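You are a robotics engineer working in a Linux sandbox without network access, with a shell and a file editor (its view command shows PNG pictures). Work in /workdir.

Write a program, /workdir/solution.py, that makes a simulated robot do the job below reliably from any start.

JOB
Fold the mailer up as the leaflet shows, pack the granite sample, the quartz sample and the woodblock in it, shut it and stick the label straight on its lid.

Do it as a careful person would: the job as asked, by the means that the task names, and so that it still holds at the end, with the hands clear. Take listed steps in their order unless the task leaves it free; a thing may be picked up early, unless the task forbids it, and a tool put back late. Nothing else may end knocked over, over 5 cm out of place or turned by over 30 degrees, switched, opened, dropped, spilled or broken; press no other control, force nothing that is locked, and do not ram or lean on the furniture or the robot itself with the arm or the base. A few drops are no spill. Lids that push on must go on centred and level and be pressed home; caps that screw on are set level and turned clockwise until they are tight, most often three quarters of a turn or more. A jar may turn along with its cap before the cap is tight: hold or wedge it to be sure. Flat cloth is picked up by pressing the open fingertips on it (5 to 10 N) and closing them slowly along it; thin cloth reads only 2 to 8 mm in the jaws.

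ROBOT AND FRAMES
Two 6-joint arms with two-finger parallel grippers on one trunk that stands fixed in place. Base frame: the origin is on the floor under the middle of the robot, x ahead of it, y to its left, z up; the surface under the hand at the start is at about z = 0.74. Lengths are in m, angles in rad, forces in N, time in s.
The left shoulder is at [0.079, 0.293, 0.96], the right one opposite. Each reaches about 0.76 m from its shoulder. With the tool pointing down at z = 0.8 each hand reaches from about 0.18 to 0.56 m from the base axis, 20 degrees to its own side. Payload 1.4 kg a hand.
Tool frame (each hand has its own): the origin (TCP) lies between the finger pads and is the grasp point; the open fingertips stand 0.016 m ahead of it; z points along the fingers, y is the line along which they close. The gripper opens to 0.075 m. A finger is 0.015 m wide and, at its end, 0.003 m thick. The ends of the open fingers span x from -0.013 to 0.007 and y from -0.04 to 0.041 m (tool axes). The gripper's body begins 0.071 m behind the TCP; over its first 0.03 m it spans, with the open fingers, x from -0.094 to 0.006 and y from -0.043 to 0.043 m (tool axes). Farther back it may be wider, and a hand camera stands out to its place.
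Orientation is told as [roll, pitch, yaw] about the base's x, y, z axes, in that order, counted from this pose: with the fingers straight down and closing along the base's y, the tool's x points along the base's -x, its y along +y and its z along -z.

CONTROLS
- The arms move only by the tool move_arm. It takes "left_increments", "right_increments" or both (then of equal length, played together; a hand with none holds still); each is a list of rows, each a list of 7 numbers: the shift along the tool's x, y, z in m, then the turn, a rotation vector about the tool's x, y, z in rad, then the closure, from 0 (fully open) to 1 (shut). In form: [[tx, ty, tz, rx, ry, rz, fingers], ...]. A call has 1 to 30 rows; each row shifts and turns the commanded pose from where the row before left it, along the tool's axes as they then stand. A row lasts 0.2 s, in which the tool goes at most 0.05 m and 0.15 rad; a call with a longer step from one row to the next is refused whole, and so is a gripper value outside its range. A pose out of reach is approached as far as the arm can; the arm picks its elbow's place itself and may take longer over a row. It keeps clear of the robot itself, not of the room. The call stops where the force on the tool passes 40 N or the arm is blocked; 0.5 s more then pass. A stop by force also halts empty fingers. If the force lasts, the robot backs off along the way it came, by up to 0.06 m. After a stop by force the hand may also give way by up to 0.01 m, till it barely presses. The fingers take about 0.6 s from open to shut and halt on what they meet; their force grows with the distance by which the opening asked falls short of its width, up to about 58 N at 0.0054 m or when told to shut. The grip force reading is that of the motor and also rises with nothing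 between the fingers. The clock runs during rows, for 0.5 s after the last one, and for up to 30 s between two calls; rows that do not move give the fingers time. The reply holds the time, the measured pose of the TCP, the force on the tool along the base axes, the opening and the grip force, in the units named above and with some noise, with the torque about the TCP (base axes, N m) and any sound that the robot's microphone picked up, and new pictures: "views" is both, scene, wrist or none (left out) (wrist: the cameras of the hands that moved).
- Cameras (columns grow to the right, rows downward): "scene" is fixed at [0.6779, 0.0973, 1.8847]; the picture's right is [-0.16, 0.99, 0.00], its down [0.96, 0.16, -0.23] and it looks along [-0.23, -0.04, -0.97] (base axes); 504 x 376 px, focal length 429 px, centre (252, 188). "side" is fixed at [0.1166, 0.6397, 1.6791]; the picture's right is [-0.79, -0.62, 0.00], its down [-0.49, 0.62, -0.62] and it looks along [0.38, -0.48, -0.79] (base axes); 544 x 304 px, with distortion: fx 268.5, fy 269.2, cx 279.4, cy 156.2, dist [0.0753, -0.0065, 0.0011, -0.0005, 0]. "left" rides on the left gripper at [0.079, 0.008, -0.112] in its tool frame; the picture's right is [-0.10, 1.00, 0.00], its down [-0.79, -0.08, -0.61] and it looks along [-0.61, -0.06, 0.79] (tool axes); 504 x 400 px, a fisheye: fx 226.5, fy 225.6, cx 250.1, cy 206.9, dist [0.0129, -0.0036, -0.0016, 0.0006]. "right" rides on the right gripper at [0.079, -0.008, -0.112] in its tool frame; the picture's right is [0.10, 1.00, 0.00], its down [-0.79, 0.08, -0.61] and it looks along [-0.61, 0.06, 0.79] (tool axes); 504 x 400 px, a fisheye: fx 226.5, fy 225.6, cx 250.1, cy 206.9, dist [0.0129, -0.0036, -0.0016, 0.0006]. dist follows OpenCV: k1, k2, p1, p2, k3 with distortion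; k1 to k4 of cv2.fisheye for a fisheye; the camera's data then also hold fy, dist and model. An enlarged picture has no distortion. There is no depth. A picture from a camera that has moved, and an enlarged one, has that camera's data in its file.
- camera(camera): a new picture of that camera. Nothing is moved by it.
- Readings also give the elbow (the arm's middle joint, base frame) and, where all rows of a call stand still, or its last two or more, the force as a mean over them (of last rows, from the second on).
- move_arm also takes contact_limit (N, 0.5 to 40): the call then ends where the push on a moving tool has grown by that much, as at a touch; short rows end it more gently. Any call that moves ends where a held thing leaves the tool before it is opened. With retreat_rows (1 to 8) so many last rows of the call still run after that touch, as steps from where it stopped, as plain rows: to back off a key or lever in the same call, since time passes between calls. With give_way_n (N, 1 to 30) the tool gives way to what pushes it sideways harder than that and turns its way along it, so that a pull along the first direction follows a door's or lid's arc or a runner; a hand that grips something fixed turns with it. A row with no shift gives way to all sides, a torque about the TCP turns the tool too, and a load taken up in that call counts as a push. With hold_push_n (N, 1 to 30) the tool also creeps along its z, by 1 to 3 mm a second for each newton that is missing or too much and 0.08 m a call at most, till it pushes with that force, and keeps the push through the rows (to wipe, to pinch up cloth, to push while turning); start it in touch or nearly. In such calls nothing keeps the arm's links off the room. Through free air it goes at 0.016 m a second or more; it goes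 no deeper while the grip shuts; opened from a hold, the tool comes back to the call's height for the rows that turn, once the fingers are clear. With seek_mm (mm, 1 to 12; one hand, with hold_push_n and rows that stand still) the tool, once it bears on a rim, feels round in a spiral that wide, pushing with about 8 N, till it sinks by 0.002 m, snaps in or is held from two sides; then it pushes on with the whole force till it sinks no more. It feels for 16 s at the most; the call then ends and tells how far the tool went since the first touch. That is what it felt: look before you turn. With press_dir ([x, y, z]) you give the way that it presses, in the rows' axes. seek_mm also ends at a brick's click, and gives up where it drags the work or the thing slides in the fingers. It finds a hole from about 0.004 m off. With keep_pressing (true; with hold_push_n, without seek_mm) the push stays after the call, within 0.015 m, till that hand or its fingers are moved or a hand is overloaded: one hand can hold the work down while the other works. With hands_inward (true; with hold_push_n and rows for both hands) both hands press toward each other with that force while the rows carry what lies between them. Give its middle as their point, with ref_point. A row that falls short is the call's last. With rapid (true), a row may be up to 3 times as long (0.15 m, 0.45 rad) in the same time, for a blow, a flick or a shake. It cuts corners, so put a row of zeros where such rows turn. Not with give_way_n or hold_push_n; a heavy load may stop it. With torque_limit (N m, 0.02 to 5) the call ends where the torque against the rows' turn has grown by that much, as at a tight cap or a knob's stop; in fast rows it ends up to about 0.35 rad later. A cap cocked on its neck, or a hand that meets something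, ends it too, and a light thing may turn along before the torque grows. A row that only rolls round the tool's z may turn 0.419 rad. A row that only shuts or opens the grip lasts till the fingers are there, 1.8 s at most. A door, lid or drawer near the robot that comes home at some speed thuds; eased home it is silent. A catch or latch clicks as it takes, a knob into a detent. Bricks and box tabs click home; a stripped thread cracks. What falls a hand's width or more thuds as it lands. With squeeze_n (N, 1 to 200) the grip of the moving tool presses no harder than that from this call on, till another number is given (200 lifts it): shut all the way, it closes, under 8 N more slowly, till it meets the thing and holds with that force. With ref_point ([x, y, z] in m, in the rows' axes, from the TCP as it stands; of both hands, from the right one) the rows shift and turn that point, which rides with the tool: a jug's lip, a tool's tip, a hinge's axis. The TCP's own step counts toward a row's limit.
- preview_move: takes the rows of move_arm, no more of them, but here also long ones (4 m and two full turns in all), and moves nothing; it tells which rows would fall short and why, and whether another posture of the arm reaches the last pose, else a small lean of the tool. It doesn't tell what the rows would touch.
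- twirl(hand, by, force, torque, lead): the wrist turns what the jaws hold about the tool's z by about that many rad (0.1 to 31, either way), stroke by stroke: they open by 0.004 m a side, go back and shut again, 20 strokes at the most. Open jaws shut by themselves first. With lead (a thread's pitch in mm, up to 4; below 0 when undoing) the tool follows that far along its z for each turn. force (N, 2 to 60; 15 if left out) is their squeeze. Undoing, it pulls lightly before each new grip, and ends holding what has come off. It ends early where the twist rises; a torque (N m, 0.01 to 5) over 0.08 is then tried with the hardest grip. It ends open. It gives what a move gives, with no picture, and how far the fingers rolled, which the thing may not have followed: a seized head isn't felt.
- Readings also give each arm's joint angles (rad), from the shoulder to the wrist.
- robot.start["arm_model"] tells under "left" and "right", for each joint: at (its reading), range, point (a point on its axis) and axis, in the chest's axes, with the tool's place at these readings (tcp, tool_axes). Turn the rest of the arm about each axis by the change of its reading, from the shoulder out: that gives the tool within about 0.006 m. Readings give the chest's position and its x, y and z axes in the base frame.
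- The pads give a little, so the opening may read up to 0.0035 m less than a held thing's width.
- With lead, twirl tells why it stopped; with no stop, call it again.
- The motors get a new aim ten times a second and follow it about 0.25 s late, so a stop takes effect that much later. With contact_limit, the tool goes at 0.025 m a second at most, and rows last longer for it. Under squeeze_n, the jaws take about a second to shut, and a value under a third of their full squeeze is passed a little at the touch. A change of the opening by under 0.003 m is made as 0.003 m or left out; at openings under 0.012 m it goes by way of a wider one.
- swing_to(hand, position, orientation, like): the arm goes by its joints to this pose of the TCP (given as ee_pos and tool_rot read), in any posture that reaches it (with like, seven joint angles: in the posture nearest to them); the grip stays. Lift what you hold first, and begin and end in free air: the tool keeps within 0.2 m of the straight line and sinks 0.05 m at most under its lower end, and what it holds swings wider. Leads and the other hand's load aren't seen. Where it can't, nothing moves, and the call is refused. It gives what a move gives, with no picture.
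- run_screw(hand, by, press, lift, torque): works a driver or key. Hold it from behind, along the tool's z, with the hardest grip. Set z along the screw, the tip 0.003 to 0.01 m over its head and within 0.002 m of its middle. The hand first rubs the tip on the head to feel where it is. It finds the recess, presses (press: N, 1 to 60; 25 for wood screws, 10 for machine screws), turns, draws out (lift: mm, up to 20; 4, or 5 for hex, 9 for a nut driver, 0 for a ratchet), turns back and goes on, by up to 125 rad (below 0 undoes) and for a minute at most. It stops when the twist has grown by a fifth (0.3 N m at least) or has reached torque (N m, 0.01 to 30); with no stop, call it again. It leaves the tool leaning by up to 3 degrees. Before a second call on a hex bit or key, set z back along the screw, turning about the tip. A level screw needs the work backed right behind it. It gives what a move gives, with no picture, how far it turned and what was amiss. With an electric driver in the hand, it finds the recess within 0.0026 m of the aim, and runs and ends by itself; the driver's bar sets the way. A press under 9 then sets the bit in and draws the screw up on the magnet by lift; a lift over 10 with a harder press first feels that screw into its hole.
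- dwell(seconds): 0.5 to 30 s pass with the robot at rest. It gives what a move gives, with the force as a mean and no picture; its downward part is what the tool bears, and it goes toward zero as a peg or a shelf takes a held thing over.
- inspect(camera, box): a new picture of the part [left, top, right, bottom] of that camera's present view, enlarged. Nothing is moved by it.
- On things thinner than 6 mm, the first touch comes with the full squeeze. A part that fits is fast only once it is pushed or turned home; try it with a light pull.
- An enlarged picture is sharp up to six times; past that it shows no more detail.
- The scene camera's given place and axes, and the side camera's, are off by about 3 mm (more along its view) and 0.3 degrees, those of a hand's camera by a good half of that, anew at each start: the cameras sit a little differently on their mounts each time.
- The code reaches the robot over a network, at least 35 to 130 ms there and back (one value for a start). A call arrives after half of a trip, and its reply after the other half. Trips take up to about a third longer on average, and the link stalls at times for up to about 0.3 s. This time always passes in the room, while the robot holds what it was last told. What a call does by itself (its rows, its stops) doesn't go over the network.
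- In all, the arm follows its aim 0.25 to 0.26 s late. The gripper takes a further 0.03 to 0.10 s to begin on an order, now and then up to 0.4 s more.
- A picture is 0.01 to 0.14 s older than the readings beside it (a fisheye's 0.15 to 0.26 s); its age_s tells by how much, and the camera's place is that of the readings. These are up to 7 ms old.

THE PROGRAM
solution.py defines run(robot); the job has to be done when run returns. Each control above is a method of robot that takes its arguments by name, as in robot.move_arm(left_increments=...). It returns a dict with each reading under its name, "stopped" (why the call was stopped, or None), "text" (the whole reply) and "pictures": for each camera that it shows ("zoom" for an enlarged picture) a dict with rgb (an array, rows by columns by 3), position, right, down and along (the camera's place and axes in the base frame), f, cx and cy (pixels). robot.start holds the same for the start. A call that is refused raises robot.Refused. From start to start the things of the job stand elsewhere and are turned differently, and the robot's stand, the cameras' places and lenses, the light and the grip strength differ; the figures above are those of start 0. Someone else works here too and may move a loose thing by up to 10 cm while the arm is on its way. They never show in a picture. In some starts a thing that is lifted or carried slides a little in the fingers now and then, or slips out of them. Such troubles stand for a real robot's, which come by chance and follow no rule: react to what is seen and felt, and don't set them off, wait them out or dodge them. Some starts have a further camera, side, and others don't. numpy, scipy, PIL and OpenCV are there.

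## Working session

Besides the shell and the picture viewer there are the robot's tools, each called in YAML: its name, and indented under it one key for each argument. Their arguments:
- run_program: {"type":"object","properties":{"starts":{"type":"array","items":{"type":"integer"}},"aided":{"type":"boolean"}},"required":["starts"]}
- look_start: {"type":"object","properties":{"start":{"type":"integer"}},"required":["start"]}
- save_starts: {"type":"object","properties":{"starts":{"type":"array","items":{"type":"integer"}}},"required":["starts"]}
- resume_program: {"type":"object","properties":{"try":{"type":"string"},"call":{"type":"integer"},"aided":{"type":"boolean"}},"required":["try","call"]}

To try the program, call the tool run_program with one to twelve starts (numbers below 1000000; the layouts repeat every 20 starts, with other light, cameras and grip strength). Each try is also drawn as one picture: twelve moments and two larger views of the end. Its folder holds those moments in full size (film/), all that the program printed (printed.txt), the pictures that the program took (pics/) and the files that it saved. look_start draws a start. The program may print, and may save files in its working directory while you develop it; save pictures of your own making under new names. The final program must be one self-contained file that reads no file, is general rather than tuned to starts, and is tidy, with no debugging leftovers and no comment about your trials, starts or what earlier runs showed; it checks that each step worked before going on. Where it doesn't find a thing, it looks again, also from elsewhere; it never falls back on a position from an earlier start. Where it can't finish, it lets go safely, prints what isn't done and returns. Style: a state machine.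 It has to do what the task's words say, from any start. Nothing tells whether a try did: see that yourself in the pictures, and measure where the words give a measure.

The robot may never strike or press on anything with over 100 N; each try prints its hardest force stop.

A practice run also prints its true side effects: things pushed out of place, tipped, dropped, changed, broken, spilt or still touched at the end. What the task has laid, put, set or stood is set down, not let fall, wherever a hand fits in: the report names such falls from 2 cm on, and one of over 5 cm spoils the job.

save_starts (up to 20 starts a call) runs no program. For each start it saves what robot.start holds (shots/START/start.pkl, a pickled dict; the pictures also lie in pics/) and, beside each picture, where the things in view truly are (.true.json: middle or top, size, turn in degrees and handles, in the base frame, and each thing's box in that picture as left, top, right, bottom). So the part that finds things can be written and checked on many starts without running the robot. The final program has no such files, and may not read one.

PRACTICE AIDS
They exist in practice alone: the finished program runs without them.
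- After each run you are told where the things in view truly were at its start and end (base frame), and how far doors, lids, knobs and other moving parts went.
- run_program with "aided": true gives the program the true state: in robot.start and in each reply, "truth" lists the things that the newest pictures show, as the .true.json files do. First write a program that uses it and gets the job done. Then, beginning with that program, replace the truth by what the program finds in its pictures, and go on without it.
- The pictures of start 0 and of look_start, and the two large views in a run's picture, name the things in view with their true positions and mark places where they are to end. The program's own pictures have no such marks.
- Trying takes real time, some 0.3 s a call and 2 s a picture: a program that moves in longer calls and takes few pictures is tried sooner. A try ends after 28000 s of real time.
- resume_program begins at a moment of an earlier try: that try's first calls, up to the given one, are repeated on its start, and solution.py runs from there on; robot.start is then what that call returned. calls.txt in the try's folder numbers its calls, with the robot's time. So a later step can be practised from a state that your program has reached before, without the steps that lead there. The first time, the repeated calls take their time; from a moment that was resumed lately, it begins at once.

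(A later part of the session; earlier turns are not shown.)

run_program:
  starts: [80,81,83,85,86,87,89,90,92,93,96,99]
  aided: true

```text
start 80: the program ran to its end; ended at 1018 s after 613 calls; force stops 3, the hardest at 40 N; side effects: none; picture: runs/062_start80/film.png
truly, at the start (base frame, m): mailer middle [0.404, 0.047, 0.741], turned -116.0 degrees; granite sample middle [0.302, 0.351, 0.749], turned 43.0 degrees; mailer inside top [0.407, 0.045, 0.743], turned -116.0 degrees; quartz sample middle [0.417, 0.337, 0.749], turned 120.0 degrees; woodblock middle [0.51, -0.247, 0.749], turned -13.0 degrees; label middle [0.694, -0.269, 0.815], turned -117.0 degrees; mailer left front ear middle [0.379, 0.199, 0.741], turned to -0.0 degrees (shut 90.0, open 0.0); mailer front wall middle [0.322, 0.086, 0.741], turned to 0.0 degrees (shut 90.0, open 0.0); mailer left outer wall middle [0.463, 0.168, 0.741], turned to -0.0 degrees (shut 90.0, open 0.0); mailer left wall top middle [0.478, 0.199, 0.741], turned to 0.0 degrees (shut 90.0, open 0.0); mailer left inner wall middle [0.493, 0.23, 0.741], turned to 0.0 degrees (shut 90.0, open 0.0); mailer left back ear middle [0.539, 0.121, 0.741], turned to 0.0 degrees (shut 90.0, open 0.0); mailer right front ear middle [0.268, -0.027, 0.741], turned to -0.0 degrees (shut 90.0, open 0.0); mailer back wall middle [0.485, 0.007, 0.741], turned to -0.0 degrees (shut 90.0, open 0.0); mailer right inner wall middle [0.314, -0.137, 0.741], turned to 0.0 degrees (shut 90.0, open 0.0); mailer right outer wall middle [0.344, -0.074, 0.741], turned to -0.0 degrees (shut 90.0, open 0.0)
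truly, at the end (base frame, m): mailer middle [0.402, 0.046, 0.741], turned -86.0 degrees; granite sample middle [0.402, 0.044, 0.752], turned 94.0 degrees; mailer inside top [0.406, 0.046, 0.743], turned -86.0 degrees; quartz sample middle [0.403, 0.098, 0.752], turned 97.0 degrees; woodblock middle [0.417, -0.006, 0.752], turned -87.0 degrees; label middle [0.408, 0.021, 0.804], turned -86.0 degrees; mailer left wall top middle [0.396, 0.146, 0.805], turned to 81.6 degrees (shut 90.0, open 0.0); mailer left front ear middle [0.363, 0.143, 0.772], turned to 89.5 degrees (shut 90.0, open 0.0); mailer left outer wall middle [0.395, 0.149, 0.773], turned to 89.6 degrees (shut 90.0, open 0.0); mailer left inner wall middle [0.396, 0.142, 0.775], turned to 97.7 degrees (shut 90.0, open 0.0); mailer left lid wing middle [0.397, 0.135, 0.779], turned to 95.7 degrees (shut 90.0, open 0.0); mailer left back ear middle [0.428, 0.148, 0.771], turned to 89.5 degrees (shut 90.0, open 0.0)
truly, parts that move: mailer left front ear turns from 90 (shut) to 0 (open) degrees: -0 at the start, -27.9 to 156.3 on the way, 89.5 at the end; mailer front wall turns from 90 (shut) to 0 (open) degrees: 0 at the start, 0 to 146.8 on the way, 89.2 at the end; mailer left outer wall turns from 90 (shut) to 0 (open) degrees: -0 at the start, -0 to 90.7 on the way, 89.6 at the end; mailer left wall top turns from 90 (shut) to 0 (open) degrees: 0 at the start, 0 to 95.9 on the way, 81.6 at the end; mailer left inner wall turns from 90 (shut) to 0 (open) degrees: 0 at the start, -1.4 to 99.7 on the way, 97.7 at the end; mailer left back ear turns from 90 (shut) to 0 (open) degrees: 0 at the start, 0 to 160.9 on the way, 89.5 at the end; mailer right front ear turns from 90 (shut) to 0 (open) degrees: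 -0 at the start, -27.9 to 150.8 on the way, 89.5 at the end; mailer back wall turns from 90 (shut) to 0 (open) degrees: -0 at the start, -0 to 91.2 on the way, 91.2 at the end
raise_front: a move was stopped on its way
raise_front: a move was stopped on its way
raise_front: a move was stopped on its way
nudge_front: a move was stopped on its way

start 81: the program ran to its end; ended at 1075 s after 692 calls; force stops 2, the hardest at 40 N; side effects: none; picture: runs/062_start81/film.png
truly, at the start (base frame, m): mailer middle [0.349, 0.118, 0.741], turned -74.0 degrees; granite sample middle [0.378, 0.472, 0.749], turned 8.0 degrees; mailer inside top [0.353, 0.119, 0.743], turned -74.0 degrees; quartz sample middle [0.514, 0.456, 0.749], turned 43.0 degrees; woodblock middle [0.255, -0.219, 0.749], turned 59.0 degrees; label middle [0.393, -0.308, 0.815], turned -99.0 degrees; mailer right front ear middle [0.298, -0.028, 0.741], turned to -0.0 degrees (shut 90.0, open 0.0); mailer front wall middle [0.262, 0.093, 0.741], turned to 0.0 degrees (shut 90.0, open 0.0); mailer right outer wall middle [0.386, -0.012, 0.741], turned to -0.0 degrees (shut 90.0, open 0.0); mailer right wall top middle [0.395, -0.046, 0.741], turned to 0.0 degrees (shut 90.0, open 0.0); mailer right inner wall middle [0.405, -0.079, 0.741], turned to 0.0 degrees (shut 90.0, open 0.0); mailer right back ear middle [0.469, 0.021, 0.741], turned to 0.0 degrees (shut 90.0, open 0.0); mailer left front ear middle [0.229, 0.215, 0.741], turned to -0.0 degrees (shut 90.0, open 0.0); mailer back wall middle [0.436, 0.143, 0.741], turned to -0.0 degrees (shut 90.0, open 0.0); mailer left outer wall middle [0.312, 0.248, 0.741], turned to -0.0 degrees (shut 90.0, open 0.0);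 mailer left inner wall middle [0.293, 0.314, 0.741], turned to 0.0 degrees (shut 90.0, open 0.0)
truly, at the end (base frame, m): mailer middle [0.39, 0.075, 0.741], turned -101.0 degrees; granite sample middle [0.39, 0.074, 0.752], turned 79.0 degrees; mailer inside top [0.394, 0.075, 0.743], turned -101.0 degrees; quartz sample middle [0.402, 0.128, 0.752], turned 81.0 degrees; woodblock middle [0.386, 0.018, 0.752], turned 77.0 degrees; label middle [0.394, 0.049, 0.84], turned -102.0 degrees; label feeder middle [0.435, -0.315, 0.777], turned -99.0 degrees; mailer left front ear middle [0.378, 0.18, 0.771], turned to 89.5 degrees (shut 90.0, open 0.0); mailer left wall top middle [0.41, 0.174, 0.805], turned to 80.5 degrees (shut 90.0, open 0.0); mailer left lid wing middle [0.404, 0.164, 0.818], turned to 95.5 degrees (shut 90.0, open 0.0); mailer left outer wall middle [0.41, 0.177, 0.773], turned to 89.6 degrees (shut 90.0, open 0.0); mailer left inner wall middle [0.409, 0.17, 0.775], turned to 98.7 degrees (shut 90.0, open 0.0); mailer tuck flap middle [0.327, 0.088, 0.861], turned to 51.9 degrees (shut 90.0, open 0.0); mailer left back ear middle [0.441, 0.167, 0.771], turned to 89.5 degrees (shut 90.0, open 0.0); mailer front wall middle [0.333, 0.087, 0.773], turned to 91.0 degrees (shut 90.0, open 0.0); mailer lid middle [0.4, 0.073, 0.837], turned to 54.5 degrees (shut 90.0, open 0.0)
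truly, parts that move: mailer right front ear turns from 90 (shut) to 0 (open) degrees: -0 at the start, -20.1 to 158.7 on the way, 89.5 at the end; mailer front wall turns from 90 (shut) to 0 (open) degrees: 0 at the start, 0 to 143.5 on the way, 91 at the end; mailer right outer wall turns from 90 (shut) to 0 (open) degrees: -0 at the start, -3.2 to 90 on the way, 89.6 at the end; mailer right wall top turns from 90 (shut) to 0 (open) degrees: 0 at the start, 0 to 93.4 on the way, 89.6 at the end; mailer right inner wall turns from 90 (shut) to 0 (open) degrees: 0 at the start, -0.4 to 109.2 on the way, 89.8 at the end; mailer right back ear turns from 90 (shut) to 0 (open) degrees: 0 at the start, 0 to 161.9 on the way, 89.5 at the end; mailer left front ear turns from 90 (shut) to 0 (open) degrees: -0 at the start, -19.9 to 159 on the way, 89.5 at the end; mailer back wall turns from 90 (shut) to 0 (open) degrees: -0 at the start, -0 to 91.2 on the way, 91.2 at the end
raise_front: a move was stopped on its way
pack: the sample no longer lies where it was
shut: the tuck flap has come down on the front wall
shut: the tuck flap has come down on the front wall
check: the lid panel is folded by 68 degrees only
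check: the label does not sit straight in its place
check: the label does not sit straight in its place
check: the label does not sit straight in its place
Not done: the job stops at the step check.

start 83: the program ran to its end; ended at 1014 s after 613 calls; force stops 0; side effects: none; picture: runs/062_start83/film.png
truly, at the start (base frame, m): mailer middle [0.454, -0.037, 0.741], turned -106.0 degrees; granite sample middle [0.538, 0.384, 0.749], turned -96.0 degrees; mailer inside top [0.458, -0.038, 0.743], turned -106.0 degrees; quartz sample middle [0.627, 0.218, 0.749], turned 64.0 degrees; woodblock middle [0.433, -0.449, 0.749], turned -84.0 degrees; label middle [0.567, -0.387, 0.815], turned -88.0 degrees; mailer right front ear middle [0.334, -0.133, 0.741], turned to -0.0 degrees (shut 90.0, open 0.0); mailer right wall top middle [0.407, -0.2, 0.741], turned to 0.0 degrees (shut 90.0, open 0.0); mailer right inner wall middle [0.398, -0.233, 0.741], turned to 0.0 degrees (shut 90.0, open 0.0); mailer right outer wall middle [0.417, -0.167, 0.741], turned to -0.0 degrees (shut 90.0, open 0.0); mailer right back ear middle [0.505, -0.183, 0.741], turned to 0.0 degrees (shut 90.0, open 0.0); mailer front wall middle [0.368, -0.012, 0.741], turned to 0.0 degrees (shut 90.0, open 0.0); mailer back wall middle [0.541, -0.062, 0.741], turned to -0.0 degrees (shut 90.0, open 0.0); mailer right lid wing middle [0.595, -0.198, 0.741], turned to 0.0 degrees (shut 90.0, open 0.0); mailer lid middle [0.627, -0.087, 0.741], turned to -0.0 degrees (shut 90.0, open 0.0); mailer left front ear middle [0.404, 0.109, 0.741], turned to -0.0 degrees (shut 90.0, open 0.0)
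truly, at the end (base frame, m): mailer middle [0.541, 0.267, 0.741], turned -66.0 degrees; granite sample middle [0.54, 0.261, 0.752], turned -66.0 degrees; mailer inside top [0.545, 0.269, 0.743], turned -66.0 degrees; quartz sample middle [0.519, 0.315, 0.752], turned 118.0 degrees; woodblock middle [0.567, 0.21, 0.752], turned -69.0 degrees; label middle [0.485, 0.129, 0.741], turned -63.0 degrees; mailer left front ear middle [0.471, 0.346, 0.772], turned to 89.5 degrees (shut 90.0, open 0.0); mailer left lid wing middle [0.504, 0.352, 0.826], turned to 89.2 degrees (shut 90.0, open 0.0); mailer left wall top middle [0.501, 0.359, 0.805], turned to 78.3 degrees (shut 90.0, open 0.0); mailer left outer wall middle [0.499, 0.362, 0.773], turned to 89.7 degrees (shut 90.0, open 0.0); mailer left inner wall middle [0.502, 0.355, 0.775], turned to 100.9 degrees (shut 90.0, open 0.0); mailer tuck flap middle [0.494, 0.246, 0.87], turned to 65.9 degrees (shut 90.0, open 0.0); mailer left back ear middle [0.531, 0.372, 0.772], turned to 89.5 degrees (shut 90.0, open 0.0); mailer front wall middle [0.487, 0.243, 0.773], turned to 90.3 degrees (shut 90.0, open 0.0); mailer lid middle [0.556, 0.274, 0.843], turned to 47.5 degrees (shut 90.0, open 0.0); label feeder middle [0.61, -0.385, 0.777], turned -88.0 degrees
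truly, parts that move: mailer right front ear turns from 90 (shut) to 0 (open) degrees: -0 at the start, -20.5 to 155.1 on the way, 89.5 at the end; mailer right wall top turns from 90 (shut) to 0 (open) degrees: 0 at the start, 0 to 93.7 on the way, 80.4 at the end; mailer right inner wall turns from 90 (shut) to 0 (open) degrees: 0 at the start, -0.3 to 109.1 on the way, 98.9 at the end; mailer right outer wall turns from 90 (shut) to 0 (open) degrees: -0 at the start, -0 to 90.4 on the way, 89.6 at the end; mailer right back ear turns from 90 (shut) to 0 (open) degrees: 0 at the start, 0 to 164.6 on the way, 89.5 at the end; mailer front wall turns from 90 (shut) to 0 (open) degrees: 0 at the start, 0 to 143.8 on the way, 90.3 at the end; mailer back wall turns from 90 (shut) to 0 (open) degrees: -0 at the start, -0 to 92.3 on the way, 90.3 at the end; mailer right lid wing turns from 90 (shut) to 0 (open) degrees: 0 at the start, -0.2 to 156.2 on the way, 92.7 at the end
clear: the sample no longer lies where it was
shut: the tuck flap has come down on the front wall
check: the lid panel is folded by 49 degrees only
check: the lid panel is folded by 49 degrees only
check: the lid panel is folded by 49 degrees only
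check: the lid panel is folded by 49 degrees only
Not done: the job stops at the step check.

start 85: the program ran to its end; ended at 1108 s after 599 calls; force stops 2, the hardest at 46 N; side effects: none; picture: runs/062_start85/film.png
truly, at the start (base frame, m): mailer middle [0.36, 0.131, 0.741], turned -118.0 degrees; granite sample middle [0.37, 0.403, 0.749], turned 160.0 degrees; mailer inside top [0.364, 0.129, 0.743], turned -118.0 degrees; quartz sample middle [0.504, 0.367, 0.749], turned -61.0 degrees; woodblock middle [0.355, -0.211, 0.749], turned 49.0 degrees; label middle [0.621, -0.227, 0.815], turned -105.0 degrees; mailer right inner wall middle [0.265, -0.05, 0.741], turned to 0.0 degrees (shut 90.0, open 0.0); mailer right wall top middle [0.281, -0.019, 0.741], turned to 0.0 degrees (shut 90.0, open 0.0); mailer right back ear middle [0.381, -0.022, 0.741], turned to 0.0 degrees (shut 90.0, open 0.0); mailer right outer wall middle [0.297, 0.011, 0.741], turned to 0.0 degrees (shut 90.0, open 0.0); mailer right lid wing middle [0.466, -0.055, 0.741], turned to 0.0 degrees (shut 90.0, open 0.0); mailer right front ear middle [0.223, 0.061, 0.741], turned to -0.0 degrees (shut 90.0, open 0.0); mailer back wall middle [0.44, 0.089, 0.741], turned to -0.0 degrees (shut 90.0, open 0.0); mailer lid middle [0.519, 0.048, 0.741], turned to -0.0 degrees (shut 90.0, open 0.0); mailer front wall middle [0.28, 0.173, 0.741], turned to -0.0 degrees (shut 90.0, open 0.0); mailer tuck flap middle [0.595, 0.008, 0.741], turned to -0.0 degrees (shut 90.0, open 0.0)
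truly, at the end (base frame, m): mailer middle [0.371, 0.003, 0.741], turned -74.0 degrees; granite sample middle [0.37, 0.403, 0.749], turned 160.0 degrees; mailer inside top [0.374, 0.004, 0.743], turned -74.0 degrees; quartz sample middle [0.556, 0.395, 0.749], turned -61.0 degrees; woodblock middle [0.318, -0.228, 0.749], turned 49.0 degrees; label middle [0.621, -0.227, 0.815], turned -105.0 degrees; mailer left inner wall middle [0.326, 0.16, 0.793], turned to 2.1 degrees (shut 90.0, open 0.0); mailer left wall top middle [0.325, 0.162, 0.758], turned to 79.4 degrees (shut 90.0, open 0.0); mailer right inner wall middle [0.419, -0.165, 0.808], turned to 0.7 degrees (shut 90.0, open 0.0); mailer left outer wall middle [0.334, 0.132, 0.748], turned to 12.2 degrees (shut 90.0, open 0.0); mailer left front ear middle [0.293, 0.1, 0.777], turned to 55.9 degrees (shut 90.0, open 0.0); mailer right wall top middle [0.414, -0.149, 0.778], turned to 28.1 degrees (shut 90.0, open 0.0); mailer right front ear middle [0.357, -0.117, 0.778], turned to 63.5 degrees (shut 90.0, open 0.0); mailer left lid wing middle [0.48, 0.154, 0.825], turned to -1.4 degrees (shut 90.0, open 0.0); mailer left back ear middle [0.403, 0.118, 0.781], turned to 85.6 degrees (shut 90.0, open 0.0); mailer right outer wall middle [0.406, -0.122, 0.758], turned to 31.8 degrees (shut 90.0, open 0.0)
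truly, parts that move: mailer right inner wall turns from 90 (shut) to 0 (open) degrees: 0 at the start, -0.5 to 13.8 on the way, 0.7 at the end; mailer right wall top turns from 90 (shut) to 0 (open) degrees: 0 at the start, 0 to 61.7 on the way, 28.1 at the end; mailer right back ear turns from 90 (shut) to 0 (open) degrees: 0 at the start, 0 to 161.6 on the way, 85.3 at the end; mailer right outer wall turns from 90 (shut) to 0 (open) degrees: 0 at the start, -4.1 to 84.6 on the way, 31.8 at the end; mailer right lid wing turns from 90 (shut) to 0 (open) degrees: 0 at the start, 0 to 0.2 on the way, 0.1 at the end; mailer right front ear turns from 90 (shut) to 0 (open) degrees: -0 at the start, -27.9 to 153.1 on the way, 63.5 at the end; mailer back wall turns from 90 (shut) to 0 (open) degrees: -0 at the start, -0 to 92.1 on the way, 85.8 at the end; mailer lid turns from 90 (shut) to 0 (open) degrees: -0 at the start, -4.8 to 0.2 on the way, 0.2 at the end
raise_front: a move was stopped on its way
first_side: the left side's tabs do not click home
first_side: the left side's tabs do not click home
first_side: a move was stopped on its way
first_side: the left side's tabs do not click home
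Not done: the job stops at the step first_side.

start 86: the program ran to its end; ended at 1326 s after 730 calls; force stops 0; side effects: none; picture: runs/062_start86/film.png
truly, at the start (base frame, m): mailer middle [0.49, -0.028, 0.741], turned 14.0 degrees; granite sample middle [0.292, 0.241, 0.749], turned 67.0 degrees; mailer inside top [0.489, -0.024, 0.743], turned 14.0 degrees; quartz sample middle [0.397, 0.41, 0.749], turned 116.0 degrees; woodblock middle [0.268, -0.184, 0.749], turned 28.0 degrees; label middle [0.44, -0.254, 0.815], turned -98.0 degrees; mailer left wall top middle [0.325, -0.07, 0.741], turned to 0.0 degrees (shut 90.0, open 0.0); mailer left inner wall middle [0.292, -0.078, 0.741], turned to 0.0 degrees (shut 90.0, open 0.0); mailer left outer wall middle [0.359, -0.061, 0.741], turned to -0.0 degrees (shut 90.0, open 0.0); mailer left lid wing middle [0.334, 0.118, 0.741], turned to 0.0 degrees (shut 90.0, open 0.0); mailer tuck flap middle [0.425, 0.228, 0.741], turned to -0.0 degrees (shut 90.0, open 0.0); mailer left front ear middle [0.389, -0.146, 0.741], turned to -0.0 degrees (shut 90.0, open 0.0); mailer left back ear middle [0.346, 0.027, 0.741], turned to 0.0 degrees (shut 90.0, open 0.0); mailer lid middle [0.446, 0.146, 0.741], turned to -0.0 degrees (shut 90.0, open 0.0); mailer back wall middle [0.468, 0.06, 0.741], turned to -0.0 degrees (shut 90.0, open 0.0); mailer front wall middle [0.512, -0.116, 0.741], turned to 0.0 degrees (shut 90.0, open 0.0)
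truly, at the end (base frame, m): mailer middle [0.363, 0.026, 0.741], turned -82.0 degrees; granite sample middle [0.29, 0.397, 0.749], turned 60.0 degrees; mailer inside top [0.367, 0.027, 0.743], turned -82.0 degrees; quartz sample middle [0.412, 0.43, 0.749], turned 116.0 degrees; woodblock middle [0.268, -0.184, 0.749], turned 28.0 degrees; label middle [0.44, -0.254, 0.815], turned -98.0 degrees; mailer left inner wall middle [0.341, 0.185, 0.792], turned to 4.9 degrees (shut 90.0, open 0.0); mailer left wall top middle [0.341, 0.189, 0.758], turned to 82.0 degrees (shut 90.0, open 0.0); mailer left front ear middle [0.295, 0.137, 0.776], turned to 44.4 degrees (shut 90.0, open 0.0); label feeder middle [0.483, -0.26, 0.777], turned -98.0 degrees; mailer right inner wall middle [0.386, -0.146, 0.808], turned to 1.9 degrees (shut 90.0, open 0.0); mailer left outer wall middle [0.345, 0.159, 0.748], turned to 11.5 degrees (shut 90.0, open 0.0); mailer right wall top middle [0.384, -0.131, 0.777], turned to 31.6 degrees (shut 90.0, open 0.0); mailer left back ear middle [0.41, 0.139, 0.781], turned to 77.9 degrees (shut 90.0, open 0.0); mailer right front ear middle [0.332, -0.083, 0.779], turned to 80.8 degrees (shut 90.0, open 0.0); mailer left lid wing middle [0.495, 0.16, 0.822], turned to 3.6 degrees (shut 90.0, open 0.0)
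truly, parts that move: mailer left wall top turns from 90 (shut) to 0 (open) degrees: 0 at the start, 0 to 164.6 on the way, 82 at the end; mailer left inner wall turns from 90 (shut) to 0 (open) degrees: 0 at the start, -32.7 to 111.6 on the way, 4.9 at the end; mailer left outer wall turns from 90 (shut) to 0 (open) degrees: -0 at the start, -6.5 to 90.3 on the way, 11.5 at the end; mailer left lid wing turns from 90 (shut) to 0 (open) degrees: 0 at the start, -0.6 to 4.7 on the way, 3.6 at the end; mailer tuck flap turns from 90 (shut) to 0 (open) degrees: -0 at the start, -0 to 0.3 on the way, 0.2 at the end; mailer left front ear turns from 90 (shut) to 0 (open) degrees: -0 at the start, -22.2 to 158.4 on the way, 44.4 at the end; mailer left back ear turns from 90 (shut) to 0 (open) degrees: 0 at the start, 0 to 161.6 on the way, 77.9 at the end; mailer lid turns from 90 (shut) to 0 (open) degrees: -0 at the start, -12.4 to 0.1 on the way, -8.7 at the end
to_middle: a move was stopped on its way
first_side: the left side's tabs do not click home
first_side: the left side's tabs do not click home
first_side: the left side's tabs do not click home
first_side: the left side's tabs do not click home
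Not done: the job stops at the step first_side.

start 87: the program ran to its end; ended at 970 s after 565 calls; force stops 0; side effects: none; picture: runs/062_start87/film.png
truly, at the start (base frame, m): mailer middle [0.469, 0.162, 0.741], turned -138.0 degrees; granite sample middle [0.524, 0.361, 0.749], turned 75.0 degrees; mailer inside top [0.471, 0.159, 0.743], turned -138.0 degrees; quartz sample middle [0.349, 0.425, 0.749], turned -122.0 degrees; woodblock middle [0.387, -0.16, 0.749], turned 75.0 degrees; label middle [0.478, -0.271, 0.815], turned -88.0 degrees; mailer right inner wall middle [0.318, 0.024, 0.741], turned to 0.0 degrees (shut 90.0, open 0.0); mailer right wall top middle [0.343, 0.047, 0.741], turned to 0.0 degrees (shut 90.0, open 0.0); mailer front wall middle [0.408, 0.228, 0.741], turned to 0.0 degrees (shut 90.0, open 0.0); mailer right front ear middle [0.315, 0.142, 0.741], turned to -0.0 degrees (shut 90.0, open 0.0); mailer right outer wall middle [0.369, 0.071, 0.741], turned to -0.0 degrees (shut 90.0, open 0.0); mailer right back ear middle [0.436, 0.011, 0.741], turned to 0.0 degrees (shut 90.0, open 0.0); mailer left front ear middle [0.502, 0.313, 0.741], turned to -0.0 degrees (shut 90.0, open 0.0); mailer right lid wing middle [0.505, -0.049, 0.741], turned to 0.0 degrees (shut 90.0, open 0.0); mailer left outer wall middle [0.568, 0.253, 0.741], turned to -0.0 degrees (shut 90.0, open 0.0); mailer back wall middle [0.53, 0.095, 0.741], turned to -0.0 degrees (shut 90.0, open 0.0)
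truly, at the end (base frame, m): mailer middle [0.403, 0.061, 0.741], turned -92.0 degrees; granite sample middle [0.405, 0.062, 0.752], turned 87.0 degrees; mailer inside top [0.407, 0.06, 0.743], turned -92.0 degrees; quartz sample middle [0.408, 0.112, 0.752], turned -89.0 degrees; woodblock middle [0.408, 0.008, 0.752], turned 85.0 degrees; label middle [0.402, 0.035, 0.804], turned -92.0 degrees; mailer left front ear middle [0.374, 0.162, 0.772], turned to 89.5 degrees (shut 90.0, open 0.0); mailer left wall top middle [0.407, 0.161, 0.805], turned to 80.7 degrees (shut 90.0, open 0.0); mailer left outer wall middle [0.407, 0.164, 0.773], turned to 89.6 degrees (shut 90.0, open 0.0); mailer left inner wall middle [0.406, 0.157, 0.775], turned to 98.5 degrees (shut 90.0, open 0.0); mailer left lid wing middle [0.407, 0.15, 0.779], turned to 96.1 degrees (shut 90.0, open 0.0); label feeder middle [0.521, -0.269, 0.777], turned -88.0 degrees; mailer left back ear middle [0.439, 0.159, 0.771], turned to 89.5 degrees (shut 90.0, open 0.0)
truly, parts that move: mailer right inner wall turns from 90 (shut) to 0 (open) degrees: 0 at the start, -1.2 to 103.4 on the way, 95.8 at the end; mailer right wall top turns from 90 (shut) to 0 (open) degrees: 0 at the start, 0 to 95.6 on the way, 83.6 at the end; mailer front wall turns from 90 (shut) to 0 (open) degrees: 0 at the start, -0.1 to 142.2 on the way, 89.4 at the end; mailer right front ear turns from 90 (shut) to 0 (open) degrees: -0 at the start, -16.7 to 159.4 on the way, 89.5 at the end; mailer right outer wall turns from 90 (shut) to 0 (open) degrees: -0 at the start, -2.7 to 90.2 on the way, 89.6 at the end; mailer right back ear turns from 90 (shut) to 0 (open) degrees: 0 at the start, 0 to 164.3 on the way, 89.5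 at the end; mailer left front ear turns from 90 (shut) to 0 (open) degrees: -0 at the start, -15.8 to 159.4 on the way, 89.5 at the end; mailer right lid wing turns from 90 (shut) to 0 (open) degrees: 0 at the start, 0 to 159.3 on the way, 94.7 at the end
back_wall: a move was stopped on its way

start 89: the program ran to its end; ended at 1011 s after 611 calls; force stops 1, the hardest at 40 N; side effects: none; picture: runs/062_start89/film.png
truly, at the start (base frame, m): mailer middle [0.451, 0.098, 0.741], turned -47.0 degrees; granite sample middle [0.338, 0.438, 0.749], turned -150.0 degrees; mailer inside top [0.454, 0.101, 0.743], turned -47.0 degrees; quartz sample middle [0.46, 0.427, 0.749], turned 153.0 degrees; woodblock middle [0.455, -0.282, 0.749], turned 39.0 degrees; label middle [0.532, -0.187, 0.815], turned -95.0 degrees; mailer left inner wall middle [0.313, 0.248, 0.741], turned to 0.0 degrees (shut 90.0, open 0.0); mailer left wall top middle [0.336, 0.223, 0.741], turned to 0.0 degrees (shut 90.0, open 0.0); mailer left outer wall middle [0.36, 0.197, 0.741], turned to -0.0 degrees (shut 90.0, open 0.0); mailer left back ear middle [0.431, 0.251, 0.741], turned to 0.0 degrees (shut 90.0, open 0.0); mailer front wall middle [0.385, 0.037, 0.741], turned to 0.0 degrees (shut 90.0, open 0.0); mailer left front ear middle [0.3, 0.13, 0.741], turned to -0.0 degrees (shut 90.0, open 0.0); mailer left lid wing middle [0.505, 0.305, 0.741], turned to 0.0 degrees (shut 90.0, open 0.0); mailer right front ear middle [0.472, -0.055, 0.741], turned to -0.0 degrees (shut 90.0, open 0.0); mailer back wall middle [0.518, 0.159, 0.741], turned to -0.0 degrees (shut 90.0, open 0.0); mailer lid middle [0.583, 0.22, 0.741], turned to -0.0 degrees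 (shut 90.0, open 0.0)
truly, at the end (base frame, m): mailer middle [0.398, 0.041, 0.741], turned -86.0 degrees; granite sample middle [0.4, 0.042, 0.752], turned -87.0 degrees; mailer inside top [0.402, 0.041, 0.743], turned -86.0 degrees; woodblock middle [0.408, -0.012, 0.752], turned 91.0 degrees; label middle [0.406, 0.018, 0.804], turned -85.0 degrees; mailer left wall top middle [0.391, 0.141, 0.805], turned to 81.4 degrees (shut 90.0, open 0.0); mailer left front ear middle [0.358, 0.138, 0.772], turned to 89.5 degrees (shut 90.0, open 0.0); mailer left outer wall middle [0.391, 0.144, 0.773], turned to 89.6 degrees (shut 90.0, open 0.0); mailer left inner wall middle [0.391, 0.137, 0.775], turned to 97.9 degrees (shut 90.0, open 0.0); mailer left lid wing middle [0.392, 0.129, 0.779], turned to 98.3 degrees (shut 90.0, open 0.0); mailer left back ear middle [0.423, 0.143, 0.771], turned to 89.5 degrees (shut 90.0, open 0.0)
truly, parts that move: mailer left inner wall turns from 90 (shut) to 0 (open) degrees: 0 at the start, -1.6 to 99.7 on the way, 97.9 at the end; mailer left wall top turns from 90 (shut) to 0 (open) degrees: 0 at the start, 0 to 97.9 on the way, 81.4 at the end; mailer left outer wall turns from 90 (shut) to 0 (open) degrees: -0 at the start, -0.1 to 90.6 on the way, 89.6 at the end; mailer left back ear turns from 90 (shut) to 0 (open) degrees: 0 at the start, 0 to 159.9 on the way, 89.5 at the end; mailer front wall turns from 90 (shut) to 0 (open) degrees: 0 at the start, 0 to 143.8 on the way, 89.2 at the end; mailer left front ear turns from 90 (shut) to 0 (open) degrees: -0 at the start, -20.6 to 158.9 on the way, 89.5 at the end; mailer left lid wing turns from 90 (shut) to 0 (open) degrees: 0 at the start, -1.3 to 165.3 on the way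, 98.3 at the end; mailer right front ear turns from 90 (shut) to 0 (open) degrees: -0 at the start, -20.8 to 157.2 on the way, 89.5 at the end
raise_front: a move was stopped on its way
check: the lid panel is folded by 80 degrees only

start 90: the program ran to its end; ended at 312 s after 177 calls; force stops 0; side effects: none; picture: runs/062_start90/film.png
truly, at the start (base frame, m): mailer middle [0.453, 0.157, 0.741], turned 49.0 degrees; granite sample middle [0.602, 0.427, 0.749], turned -116.0 degrees; mailer inside top [0.45, 0.16, 0.743], turned 49.0 degrees; quartz sample middle [0.326, 0.418, 0.749], turned -109.0 degrees; woodblock middle [0.386, -0.279, 0.749], turned 125.0 degrees; label middle [0.546, -0.13, 0.815], turned -98.0 degrees; mailer left inner wall middle [0.318, 0.003, 0.741], turned to 0.0 degrees (shut 90.0, open 0.0); mailer left wall top middle [0.341, 0.029, 0.741], turned to 0.0 degrees (shut 90.0, open 0.0); mailer left outer wall middle [0.364, 0.056, 0.741], turned to -0.0 degrees (shut 90.0, open 0.0); mailer left front ear middle [0.437, 0.003, 0.741], turned to -0.0 degrees (shut 90.0, open 0.0); mailer left back ear middle [0.302, 0.121, 0.741], turned to 0.0 degrees (shut 90.0, open 0.0); mailer lid middle [0.318, 0.275, 0.741], turned to -0.0 degrees (shut 90.0, open 0.0); mailer tuck flap middle [0.253, 0.331, 0.741], turned to -0.0 degrees (shut 90.0, open 0.0); mailer left lid wing middle [0.241, 0.189, 0.741], turned to 0.0 degrees (shut 90.0, open 0.0); mailer back wall middle [0.384, 0.217, 0.741], turned to -0.0 degrees (shut 90.0, open 0.0); mailer right lid wing middle [0.393, 0.363, 0.741], turned to 0.0 degrees (shut 90.0, open 0.0)
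truly, at the end (base frame, m): mailer middle [0.36, 0.133, 0.741], turned -99.0 degrees; granite sample middle [0.596, 0.449, 0.749], turned -116.0 degrees; mailer inside top [0.364, 0.132, 0.743], turned -99.0 degrees; quartz sample middle [0.351, 0.5, 0.749], turned -109.0 degrees; woodblock middle [0.386, -0.279, 0.749], turned 125.0 degrees; label middle [0.546, -0.13, 0.815], turned -98.0 degrees; mailer left front ear middle [0.291, 0.271, 0.742], turned to 0.6 degrees (shut 90.0, open 0.0); mailer left inner wall middle [0.391, 0.335, 0.742], turned to -0.0 degrees (shut 90.0, open 0.0); mailer left wall top middle [0.386, 0.301, 0.742], turned to 0.4 degrees (shut 90.0, open 0.0); mailer left outer wall middle [0.38, 0.266, 0.742], turned to 0.1 degrees (shut 90.0, open 0.0); mailer front wall middle [0.271, 0.146, 0.742], turned to 0.2 degrees (shut 90.0, open 0.0); mailer left back ear middle [0.467, 0.244, 0.742], turned to 0.5 degrees (shut 90.0, open 0.0)
truly, parts that move: mailer left inner wall turns from 90 (shut) to 0 (open) degrees: 0 at the start, 0 to 0 on the way, -0 at the end; mailer left wall top turns from 90 (shut) to 0 (open) degrees: 0 at the start, 0 to 1.1 on the way, 0.4 at the end; mailer left outer wall turns from 90 (shut) to 0 (open) degrees: -0 at the start, -0.1 to 0.1 on the way, 0.1 at the end; mailer left front ear turns from 90 (shut) to 0 (open) degrees: -0 at the start, -0 to 0.6 on the way, 0.6 at the end; mailer left back ear turns from 90 (shut) to 0 (open) degrees: 0 at the start, 0 to 0.5 on the way, 0.5 at the end; mailer lid turns from 90 (shut) to 0 (open) degrees: -0 at the start, -0 to 0.1 on the way, 0.1 at the end; mailer tuck flap turns from 90 (shut) to 0 (open) degrees: -0 at the start, -0 to 0.4 on the way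, 0.3 at the end; mailer left lid wing turns from 90 (shut) to 0 (open) degrees: 0 at the start, 0 to 0.7 on the way, 0.7 at the end
raise_front: a move was stopped on its way
raise_front: a move was stopped on its way
raise_front: a move was stopped on its way
raise_front: a move was stopped on its way
Not done: the job stops at the step raise_front.

start 92: the program ran to its end; ended at 279 s after 150 calls; force stops 0; side effects: none; picture: runs/062_start92/film.png
truly, at the start (base frame, m): mailer middle [0.426, 0.05, 0.741], turned -74.0 degrees; granite sample middle [0.358, 0.374, 0.749], turned 96.0 degrees; mailer inside top [0.43, 0.052, 0.743], turned -74.0 degrees; quartz sample middle [0.451, 0.307, 0.749], turned 0.0 degrees; woodblock middle [0.331, -0.282, 0.749], turned -76.0 degrees; label middle [0.525, -0.244, 0.815], turned -72.0 degrees; mailer left wall top middle [0.379, 0.214, 0.741], turned to 0.0 degrees (shut 90.0, open 0.0); mailer left inner wall middle [0.37, 0.247, 0.741], turned to 0.0 degrees (shut 90.0, open 0.0); mailer left outer wall middle [0.389, 0.18, 0.741], turned to -0.0 degrees (shut 90.0, open 0.0); mailer left front ear middle [0.305, 0.147, 0.741], turned to -0.0 degrees (shut 90.0, open 0.0); mailer right front ear middle [0.375, -0.095, 0.741], turned to -0.0 degrees (shut 90.0, open 0.0); mailer front wall middle [0.339, 0.026, 0.741], turned to 0.0 degrees (shut 90.0, open 0.0); mailer left back ear middle [0.477, 0.196, 0.741], turned to 0.0 degrees (shut 90.0, open 0.0); mailer right outer wall middle [0.463, -0.079, 0.741], turned to -0.0 degrees (shut 90.0, open 0.0); mailer right wall top middle [0.473, -0.113, 0.741], turned to 0.0 degrees (shut 90.0, open 0.0); mailer back wall middle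 [0.513, 0.075, 0.741], turned to -0.0 degrees (shut 90.0, open 0.0)
truly, at the end (base frame, m): mailer middle [0.386, 0.069, 0.742], turned -88.0 degrees; granite sample middle [0.358, 0.374, 0.749], turned 96.0 degrees; mailer inside top [0.39, 0.069, 0.743], turned -88.0 degrees; quartz sample middle [0.505, 0.334, 0.749], turned -2.0 degrees; woodblock middle [0.331, -0.282, 0.749], turned -76.0 degrees; label middle [0.525, -0.244, 0.815], turned -72.0 degrees; mailer left inner wall middle [0.38, 0.273, 0.742], turned to -0.0 degrees (shut 90.0, open 0.0); mailer left wall top middle [0.381, 0.238, 0.742], turned to 0.1 degrees (shut 90.0, open 0.0); mailer left front ear middle [0.293, 0.192, 0.742], turned to 0.0 degrees (shut 90.0, open 0.0); mailer left outer wall middle [0.382, 0.203, 0.742], turned to 0.5 degrees (shut 90.0, open 0.0); mailer right inner wall middle [0.393, -0.135, 0.742], turned to -0.0 degrees (shut 90.0, open 0.0); mailer left back ear middle [0.471, 0.198, 0.742], turned to 0.0 degrees (shut 90.0, open 0.0); mailer right wall top middle [0.392, -0.101, 0.742], turned to 0.4 degrees (shut 90.0, open 0.0)
truly, parts that move: mailer left wall top turns from 90 (shut) to 0 (open) degrees: 0 at the start, 0 to 0.3 on the way, 0.1 at the end; mailer left inner wall turns from 90 (shut) to 0 (open) degrees: 0 at the start, 0 to 0 on the way, -0 at the end; mailer left outer wall turns from 90 (shut) to 0 (open) degrees: -0 at the start, -0 to 0.6 on the way, 0.5 at the end; mailer left front ear turns from 90 (shut) to 0 (open) degrees: -0 at the start, -0 to -0 on the way, 0 at the end; mailer right front ear turns from 90 (shut) to 0 (open) degrees: -0 at the start, -0 to 33.6 on the way, 16 at the end; mailer front wall turns from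 90 (shut) to 0 (open) degrees: 0 at the start, 0 to 0.2 on the way, 0.1 at the end; mailer left back ear turns from 90 (shut) to 0 (open) degrees: 0 at the start, 0 to 0 on the way, 0 at the end; mailer right outer wall turns from 90 (shut) to 0 (open) degrees: -0 at the start, -0 to 0.2 on the way, 0.1 at the end
start_front: the front panel is folded by 1 degrees only
start_front: the front panel is folded by 0 degrees only
start_front: the front panel is folded by 1 degrees only
start_front: the front panel is folded by 0 degrees only
Not done: the job stops at the step start_front.

start 93: the program ran to its end; ended at 342 s after 205 calls; force stops 4, the hardest at 40 N; side effects: none; picture: runs/062_start93/film.png
truly, at the start (base frame, m): mailer middle [0.451, 0.333, 0.741], turned 157.0 degrees; granite sample middle [0.544, 0.53, 0.749], turned -96.0 degrees; mailer inside top [0.45, 0.33, 0.743], turned 157.0 degrees; quartz sample middle [0.65, 0.425, 0.749], turned 12.0 degrees; woodblock middle [0.44, -0.259, 0.749], turned -174.0 degrees; label middle [0.656, -0.085, 0.815], turned -107.0 degrees; mailer right outer wall middle [0.327, 0.385, 0.741], turned to -0.0 degrees (shut 90.0, open 0.0); mailer right back ear middle [0.301, 0.3, 0.741], turned to 0.0 degrees (shut 90.0, open 0.0); mailer right wall top middle [0.295, 0.399, 0.741], turned to -0.0 degrees (shut 90.0, open 0.0); mailer right inner wall middle [0.263, 0.412, 0.741], turned to -0.0 degrees (shut 90.0, open 0.0); mailer back wall middle [0.416, 0.25, 0.741], turned to -0.0 degrees (shut 90.0, open 0.0); mailer right front ear middle [0.369, 0.464, 0.741], turned to -0.0 degrees (shut 90.0, open 0.0); mailer right lid wing middle [0.275, 0.212, 0.741],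 turned to 0.0 degrees (shut 90.0, open 0.0); mailer front wall middle [0.486, 0.417, 0.741], turned to 0.0 degrees (shut 90.0, open 0.0); mailer lid middle [0.382, 0.168, 0.741], turned to -0.0 degrees (shut 90.0, open 0.0); mailer left back ear middle [0.533, 0.202, 0.741], turned to 0.0 degrees (shut 90.0, open 0.0)
truly, at the end (base frame, m): mailer middle [0.396, 0.097, 0.742], turned -89.0 degrees; granite sample middle [0.544, 0.53, 0.749], turned -96.0 degrees; mailer inside top [0.4, 0.097, 0.743], turned -89.0 degrees; quartz sample middle [0.627, 0.479, 0.749], turned 0.0 degrees; woodblock middle [0.44, -0.259, 0.749], turned -174.0 degrees; label middle [0.656, -0.085, 0.815], turned -107.0 degrees; mailer right outer wall middle [0.399, -0.038, 0.741], turned to -0.0 degrees (shut 90.0, open 0.0); mailer left outer wall middle [0.393, 0.232, 0.741], turned to -0.0 degrees (shut 90.0, open 0.0); mailer right wall top middle [0.4, -0.073, 0.742], turned to 0.9 degrees (shut 90.0, open 0.0); mailer left wall top middle [0.392, 0.266, 0.742], turned to 0.3 degrees (shut 90.0, open 0.0); mailer right front ear middle [0.312, -0.031, 0.755], turned to 15.1 degrees (shut 90.0, open 0.0); mailer left inner wall middle [0.392, 0.301, 0.742], turned to 0.1 degrees (shut 90.0, open 0.0); mailer right inner wall middle [0.401, -0.108, 0.742], turned to -0.0 degrees (shut 90.0, open 0.0); mailer left back ear middle [0.483, 0.225, 0.742], turned to 0.4 degrees (shut 90.0, open 0.0); mailer right back ear middle [0.488, -0.028, 0.742], turned to 0.4 degrees (shut 90.0, open 0.0); mailer left front ear middle [0.305, 0.221, 0.748], turned to 0.4 degrees (shut 90.0, open 0.0)
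truly, parts that move: mailer right outer wall turns from 90 (shut) to 0 (open) degrees: -0 at the start, -0.1 to 0.1 on the way, -0 at the end; mailer right back ear turns from 90 (shut) to 0 (open) degrees: 0 at the start, -0.1 to 0.4 on the way, 0.4 at the end; mailer right wall top turns from 90 (shut) to 0 (open) degrees: -0 at the start, -0 to 0.9 on the way, 0.9 at the end; mailer right inner wall turns from 90 (shut) to 0 (open) degrees: -0 at the start, -0.1 to -0 on the way, -0 at the end; mailer back wall turns from 90 (shut) to 0 (open) degrees: -0 at the start, -0.1 to -0 on the way, 0 at the end; mailer right front ear turns from 90 (shut) to 0 (open) degrees: -0 at the start, -0 to 36.3 on the way, 15.1 at the end; mailer right lid wing turns from 90 (shut) to 0 (open) degrees: 0 at the start, 0 to 0.4 on the way, 0.4 at the end; mailer front wall turns from 90 (shut) to 0 (open) degrees: 0 at the start, 0 to 34.1 on the way, 13 at the end
raise_front: a move was stopped on its way
raise_front: a move was stopped on its way
raise_front: a move was stopped on its way
raise_front: a move was stopped on its way
Not done: the job stops at the step raise_front.

start 96: the program ran to its end; ended at 984 s after 584 calls; force stops 1, the hardest at 40 N; side effects: none; picture: runs/062_start96/film.png
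truly, at the start (base frame, m): mailer middle [0.352, 0.002, 0.741], turned 29.0 degrees; granite sample middle [0.365, 0.371, 0.749], turned 68.0 degrees; mailer inside top [0.35, 0.006, 0.743], turned 29.0 degrees; quartz sample middle [0.525, 0.446, 0.749], turned -139.0 degrees; woodblock middle [0.308, -0.274, 0.749], turned -148.0 degrees; label middle [0.411, -0.256, 0.815], turned -63.0 degrees; mailer right lid wing middle [0.367, 0.216, 0.741], turned to 0.0 degrees (shut 90.0, open 0.0); mailer lid middle [0.266, 0.16, 0.741], turned to -0.0 degrees (shut 90.0, open 0.0); mailer tuck flap middle [0.225, 0.235, 0.741], turned to -0.0 degrees (shut 90.0, open 0.0); mailer right back ear middle [0.42, 0.141, 0.741], turned to 0.0 degrees (shut 90.0, open 0.0); mailer back wall middle [0.309, 0.082, 0.741], turned to -0.0 degrees (shut 90.0, open 0.0); mailer left lid wing middle [0.165, 0.105, 0.741], turned to 0.0 degrees (shut 90.0, open 0.0); label feeder middle [0.45, -0.237, 0.777], turned -63.0 degrees; mailer right outer wall middle [0.471, 0.067, 0.741], turned to -0.0 degrees (shut 90.0, open 0.0); mailer right wall top middle [0.501, 0.084, 0.741], turned to 0.0 degrees (shut 90.0, open 0.0); mailer right inner wall middle [0.531, 0.1, 0.741], turned to 0.0 degrees (shut 90.0, open 0.0)
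truly, at the end (base frame, m): mailer middle [0.403, 0.076, 0.742], turned -93.0 degrees; granite sample middle [0.403, 0.481, 0.749], turned 61.0 degrees; mailer inside top [0.407, 0.076, 0.743], turned -93.0 degrees; quartz sample middle [0.525, 0.446, 0.749], turned -139.0 degrees; woodblock middle [0.308, -0.274, 0.749], turned -148.0 degrees; label middle [0.411, -0.256, 0.815], turned -63.0 degrees; mailer left inner wall middle [0.413, 0.249, 0.8], turned to 0.2 degrees (shut 90.0, open 0.0); mailer left wall top middle [0.412, 0.239, 0.768], turned to 51.0 degrees (shut 90.0, open 0.0); mailer left front ear middle [0.363, 0.184, 0.779], turned to 78.1 degrees (shut 90.0, open 0.0); label feeder middle [0.45, -0.237, 0.777], turned -63.0 degrees; mailer left outer wall middle [0.411, 0.209, 0.753], turned to 21.3 degrees (shut 90.0, open 0.0); mailer right inner wall middle [0.392, -0.118, 0.777], turned to 0.5 degrees (shut 90.0, open 0.0); mailer front wall middle [0.333, 0.08, 0.771], turned to 69.1 degrees (shut 90.0, open 0.0); mailer left back ear middle [0.498, 0.175, 0.768], turned to 81.8 degrees (shut 90.0, open 0.0)
truly, parts that move: mailer right lid wing turns from 90 (shut) to 0 (open) degrees: 0 at the start, 0 to 1.4 on the way, 1 at the end; mailer lid turns from 90 (shut) to 0 (open) degrees: -0 at the start, -0.1 to 0.1 on the way, -0 at the end; mailer tuck flap turns from 90 (shut) to 0 (open) degrees: -0 at the start, -0 to 0.4 on the way, 0.4 at the end; mailer right back ear turns from 90 (shut) to 0 (open) degrees: 0 at the start, 0 to 63 on the way, 43.7 at the end; mailer back wall turns from 90 (shut) to 0 (open) degrees: -0 at the start, -0.1 to 0.5 on the way, 0 at the end; mailer left lid wing turns from 90 (shut) to 0 (open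) degrees: 0 at the start, 0 to 1 on the way, 1 at the end; mailer right outer wall turns from 90 (shut) to 0 (open) degrees: -0 at the start, -4.7 to 85.5 on the way, 10.5 at the end; mailer right wall top turns from 90 (shut) to 0 (open) degrees: 0 at the start, -0.1 to 64.6 on the way, 28.2 at the end
clear: the sample no longer lies where it was
raise_front: a move was stopped on its way
first_side: the left side's tabs do not click home
back_wall: a move was stopped on its way
first_side: the back panel is folded by 1 degrees only
first_side: the back panel is folded by 0 degrees only
first_side: the back panel is folded by 1 degrees only
Not done: the job stops at the step first_side.

start 99: the program ran to its end; ended at 1154 s after 639 calls; force stops 0; side effects: none; picture: runs/062_start99/film.png
truly, at the start (base frame, m): mailer middle [0.417, 0.177, 0.741], turned 137.0 degrees; granite sample middle [0.337, 0.403, 0.749], turned 135.0 degrees; mailer inside top [0.414, 0.174, 0.743], turned 137.0 degrees; quartz sample middle [0.489, 0.382, 0.749], turned -50.0 degrees; woodblock middle [0.323, -0.201, 0.749], turned -46.0 degrees; label middle [0.493, -0.218, 0.815], turned -81.0 degrees; mailer right outer wall middle [0.319, 0.27, 0.741], turned to -0.0 degrees (shut 90.0, open 0.0); mailer right wall top middle [0.294, 0.294, 0.741], turned to 0.0 degrees (shut 90.0, open 0.0); mailer right inner wall middle [0.269, 0.317, 0.741], turned to 0.0 degrees (shut 90.0, open 0.0); mailer right front ear middle [0.387, 0.328, 0.741], turned to -0.0 degrees (shut 90.0, open 0.0); mailer right back ear middle [0.264, 0.199, 0.741], turned to 0.0 degrees (shut 90.0, open 0.0); mailer tuck flap middle [0.235, -0.015, 0.741], turned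 to -0.0 degrees (shut 90.0, open 0.0); mailer lid middle [0.294, 0.046, 0.741], turned to -0.0 degrees (shut 90.0, open 0.0); mailer left lid wing middle [0.377, -0.033, 0.741], turned to 0.0 degrees (shut 90.0, open 0.0); mailer front wall middle [0.479, 0.242, 0.741], turned to 0.0 degrees (shut 90.0, open 0.0); mailer back wall middle [0.355, 0.111, 0.741], turned to -0.0 degrees (shut 90.0, open 0.0)
truly, at the end (base frame, m): mailer middle [0.392, 0.083, 0.741], turned -96.0 degrees; granite sample middle [0.352, 0.428, 0.749], turned 135.0 degrees; mailer inside top [0.396, 0.083, 0.743], turned -96.0 degrees; quartz sample middle [0.536, 0.408, 0.749], turned -50.0 degrees; woodblock middle [0.323, -0.201, 0.749], turned -46.0 degrees; label middle [0.493, -0.218, 0.815], turned -81.0 degrees; mailer left wall top middle [0.407, 0.226, 0.793], turned to 37.4 degrees (shut 90.0, open 0.0); mailer left inner wall middle [0.404, 0.198, 0.809], turned to 69.0 degrees (shut 90.0, open 0.0); mailer left front ear middle [0.367, 0.189, 0.774], turned to 84.2 degrees (shut 90.0, open 0.0); mailer left outer wall middle [0.405, 0.206, 0.766], turned to 50.2 degrees (shut 90.0, open 0.0); mailer left back ear middle [0.464, 0.177, 0.781], turned to 86.5 degrees (shut 90.0, open 0.0); mailer right inner wall middle [0.373, -0.09, 0.808], turned to 0.6 degrees (shut 90.0, open 0.0); mailer front wall middle [0.33, 0.09, 0.773], turned to 84.8 degrees (shut 90.0, open 0.0); label feeder middle [0.536, -0.211, 0.777], turned -81.0 degrees; mailer right wall top middle [0.374, -0.074, 0.778], turned to 31.0 degrees (shut 90.0, open 0.0)
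truly, parts that move: mailer right outer wall turns from 90 (shut) to 0 (open) degrees: -0 at the start, -2.3 to 86.5 on the way, 31.5 at the end; mailer right wall top turns from 90 (shut) to 0 (open) degrees: 0 at the start, 0 to 67.4 on the way, 31 at the end; mailer right inner wall turns from 90 (shut) to 0 (open) degrees: 0 at the start, -0.1 to 13.5 on the way, 0.6 at the end; mailer right front ear turns from 90 (shut) to 0 (open) degrees: -0 at the start, -16.9 to 153.9 on the way, 76.3 at the end; mailer right back ear turns from 90 (shut) to 0 (open) degrees: 0 at the start, 0 to 167.3 on the way, 87.7 at the end; mailer tuck flap turns from 90 (shut) to 0 (open) degrees: -0 at the start, -0 to 0.2 on the way, 0.2 at the end; mailer lid turns from 90 (shut) to 0 (open) degrees: -0 at the start, -4.6 to 0.1 on the way, -1.4 at the end; mailer left lid wing turns from 90 (shut) to 0 (open) degrees: 0 at the start, -1.5 to 0.7 on the way, -1.5 at the end
first_side: the left side's tabs do not click home
first_side: the left side's tabs do not click home
first_side: the left side's tabs do not click home
first_side: the left side's tabs do not click home
Not done: the job stops at the step first_side.
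```

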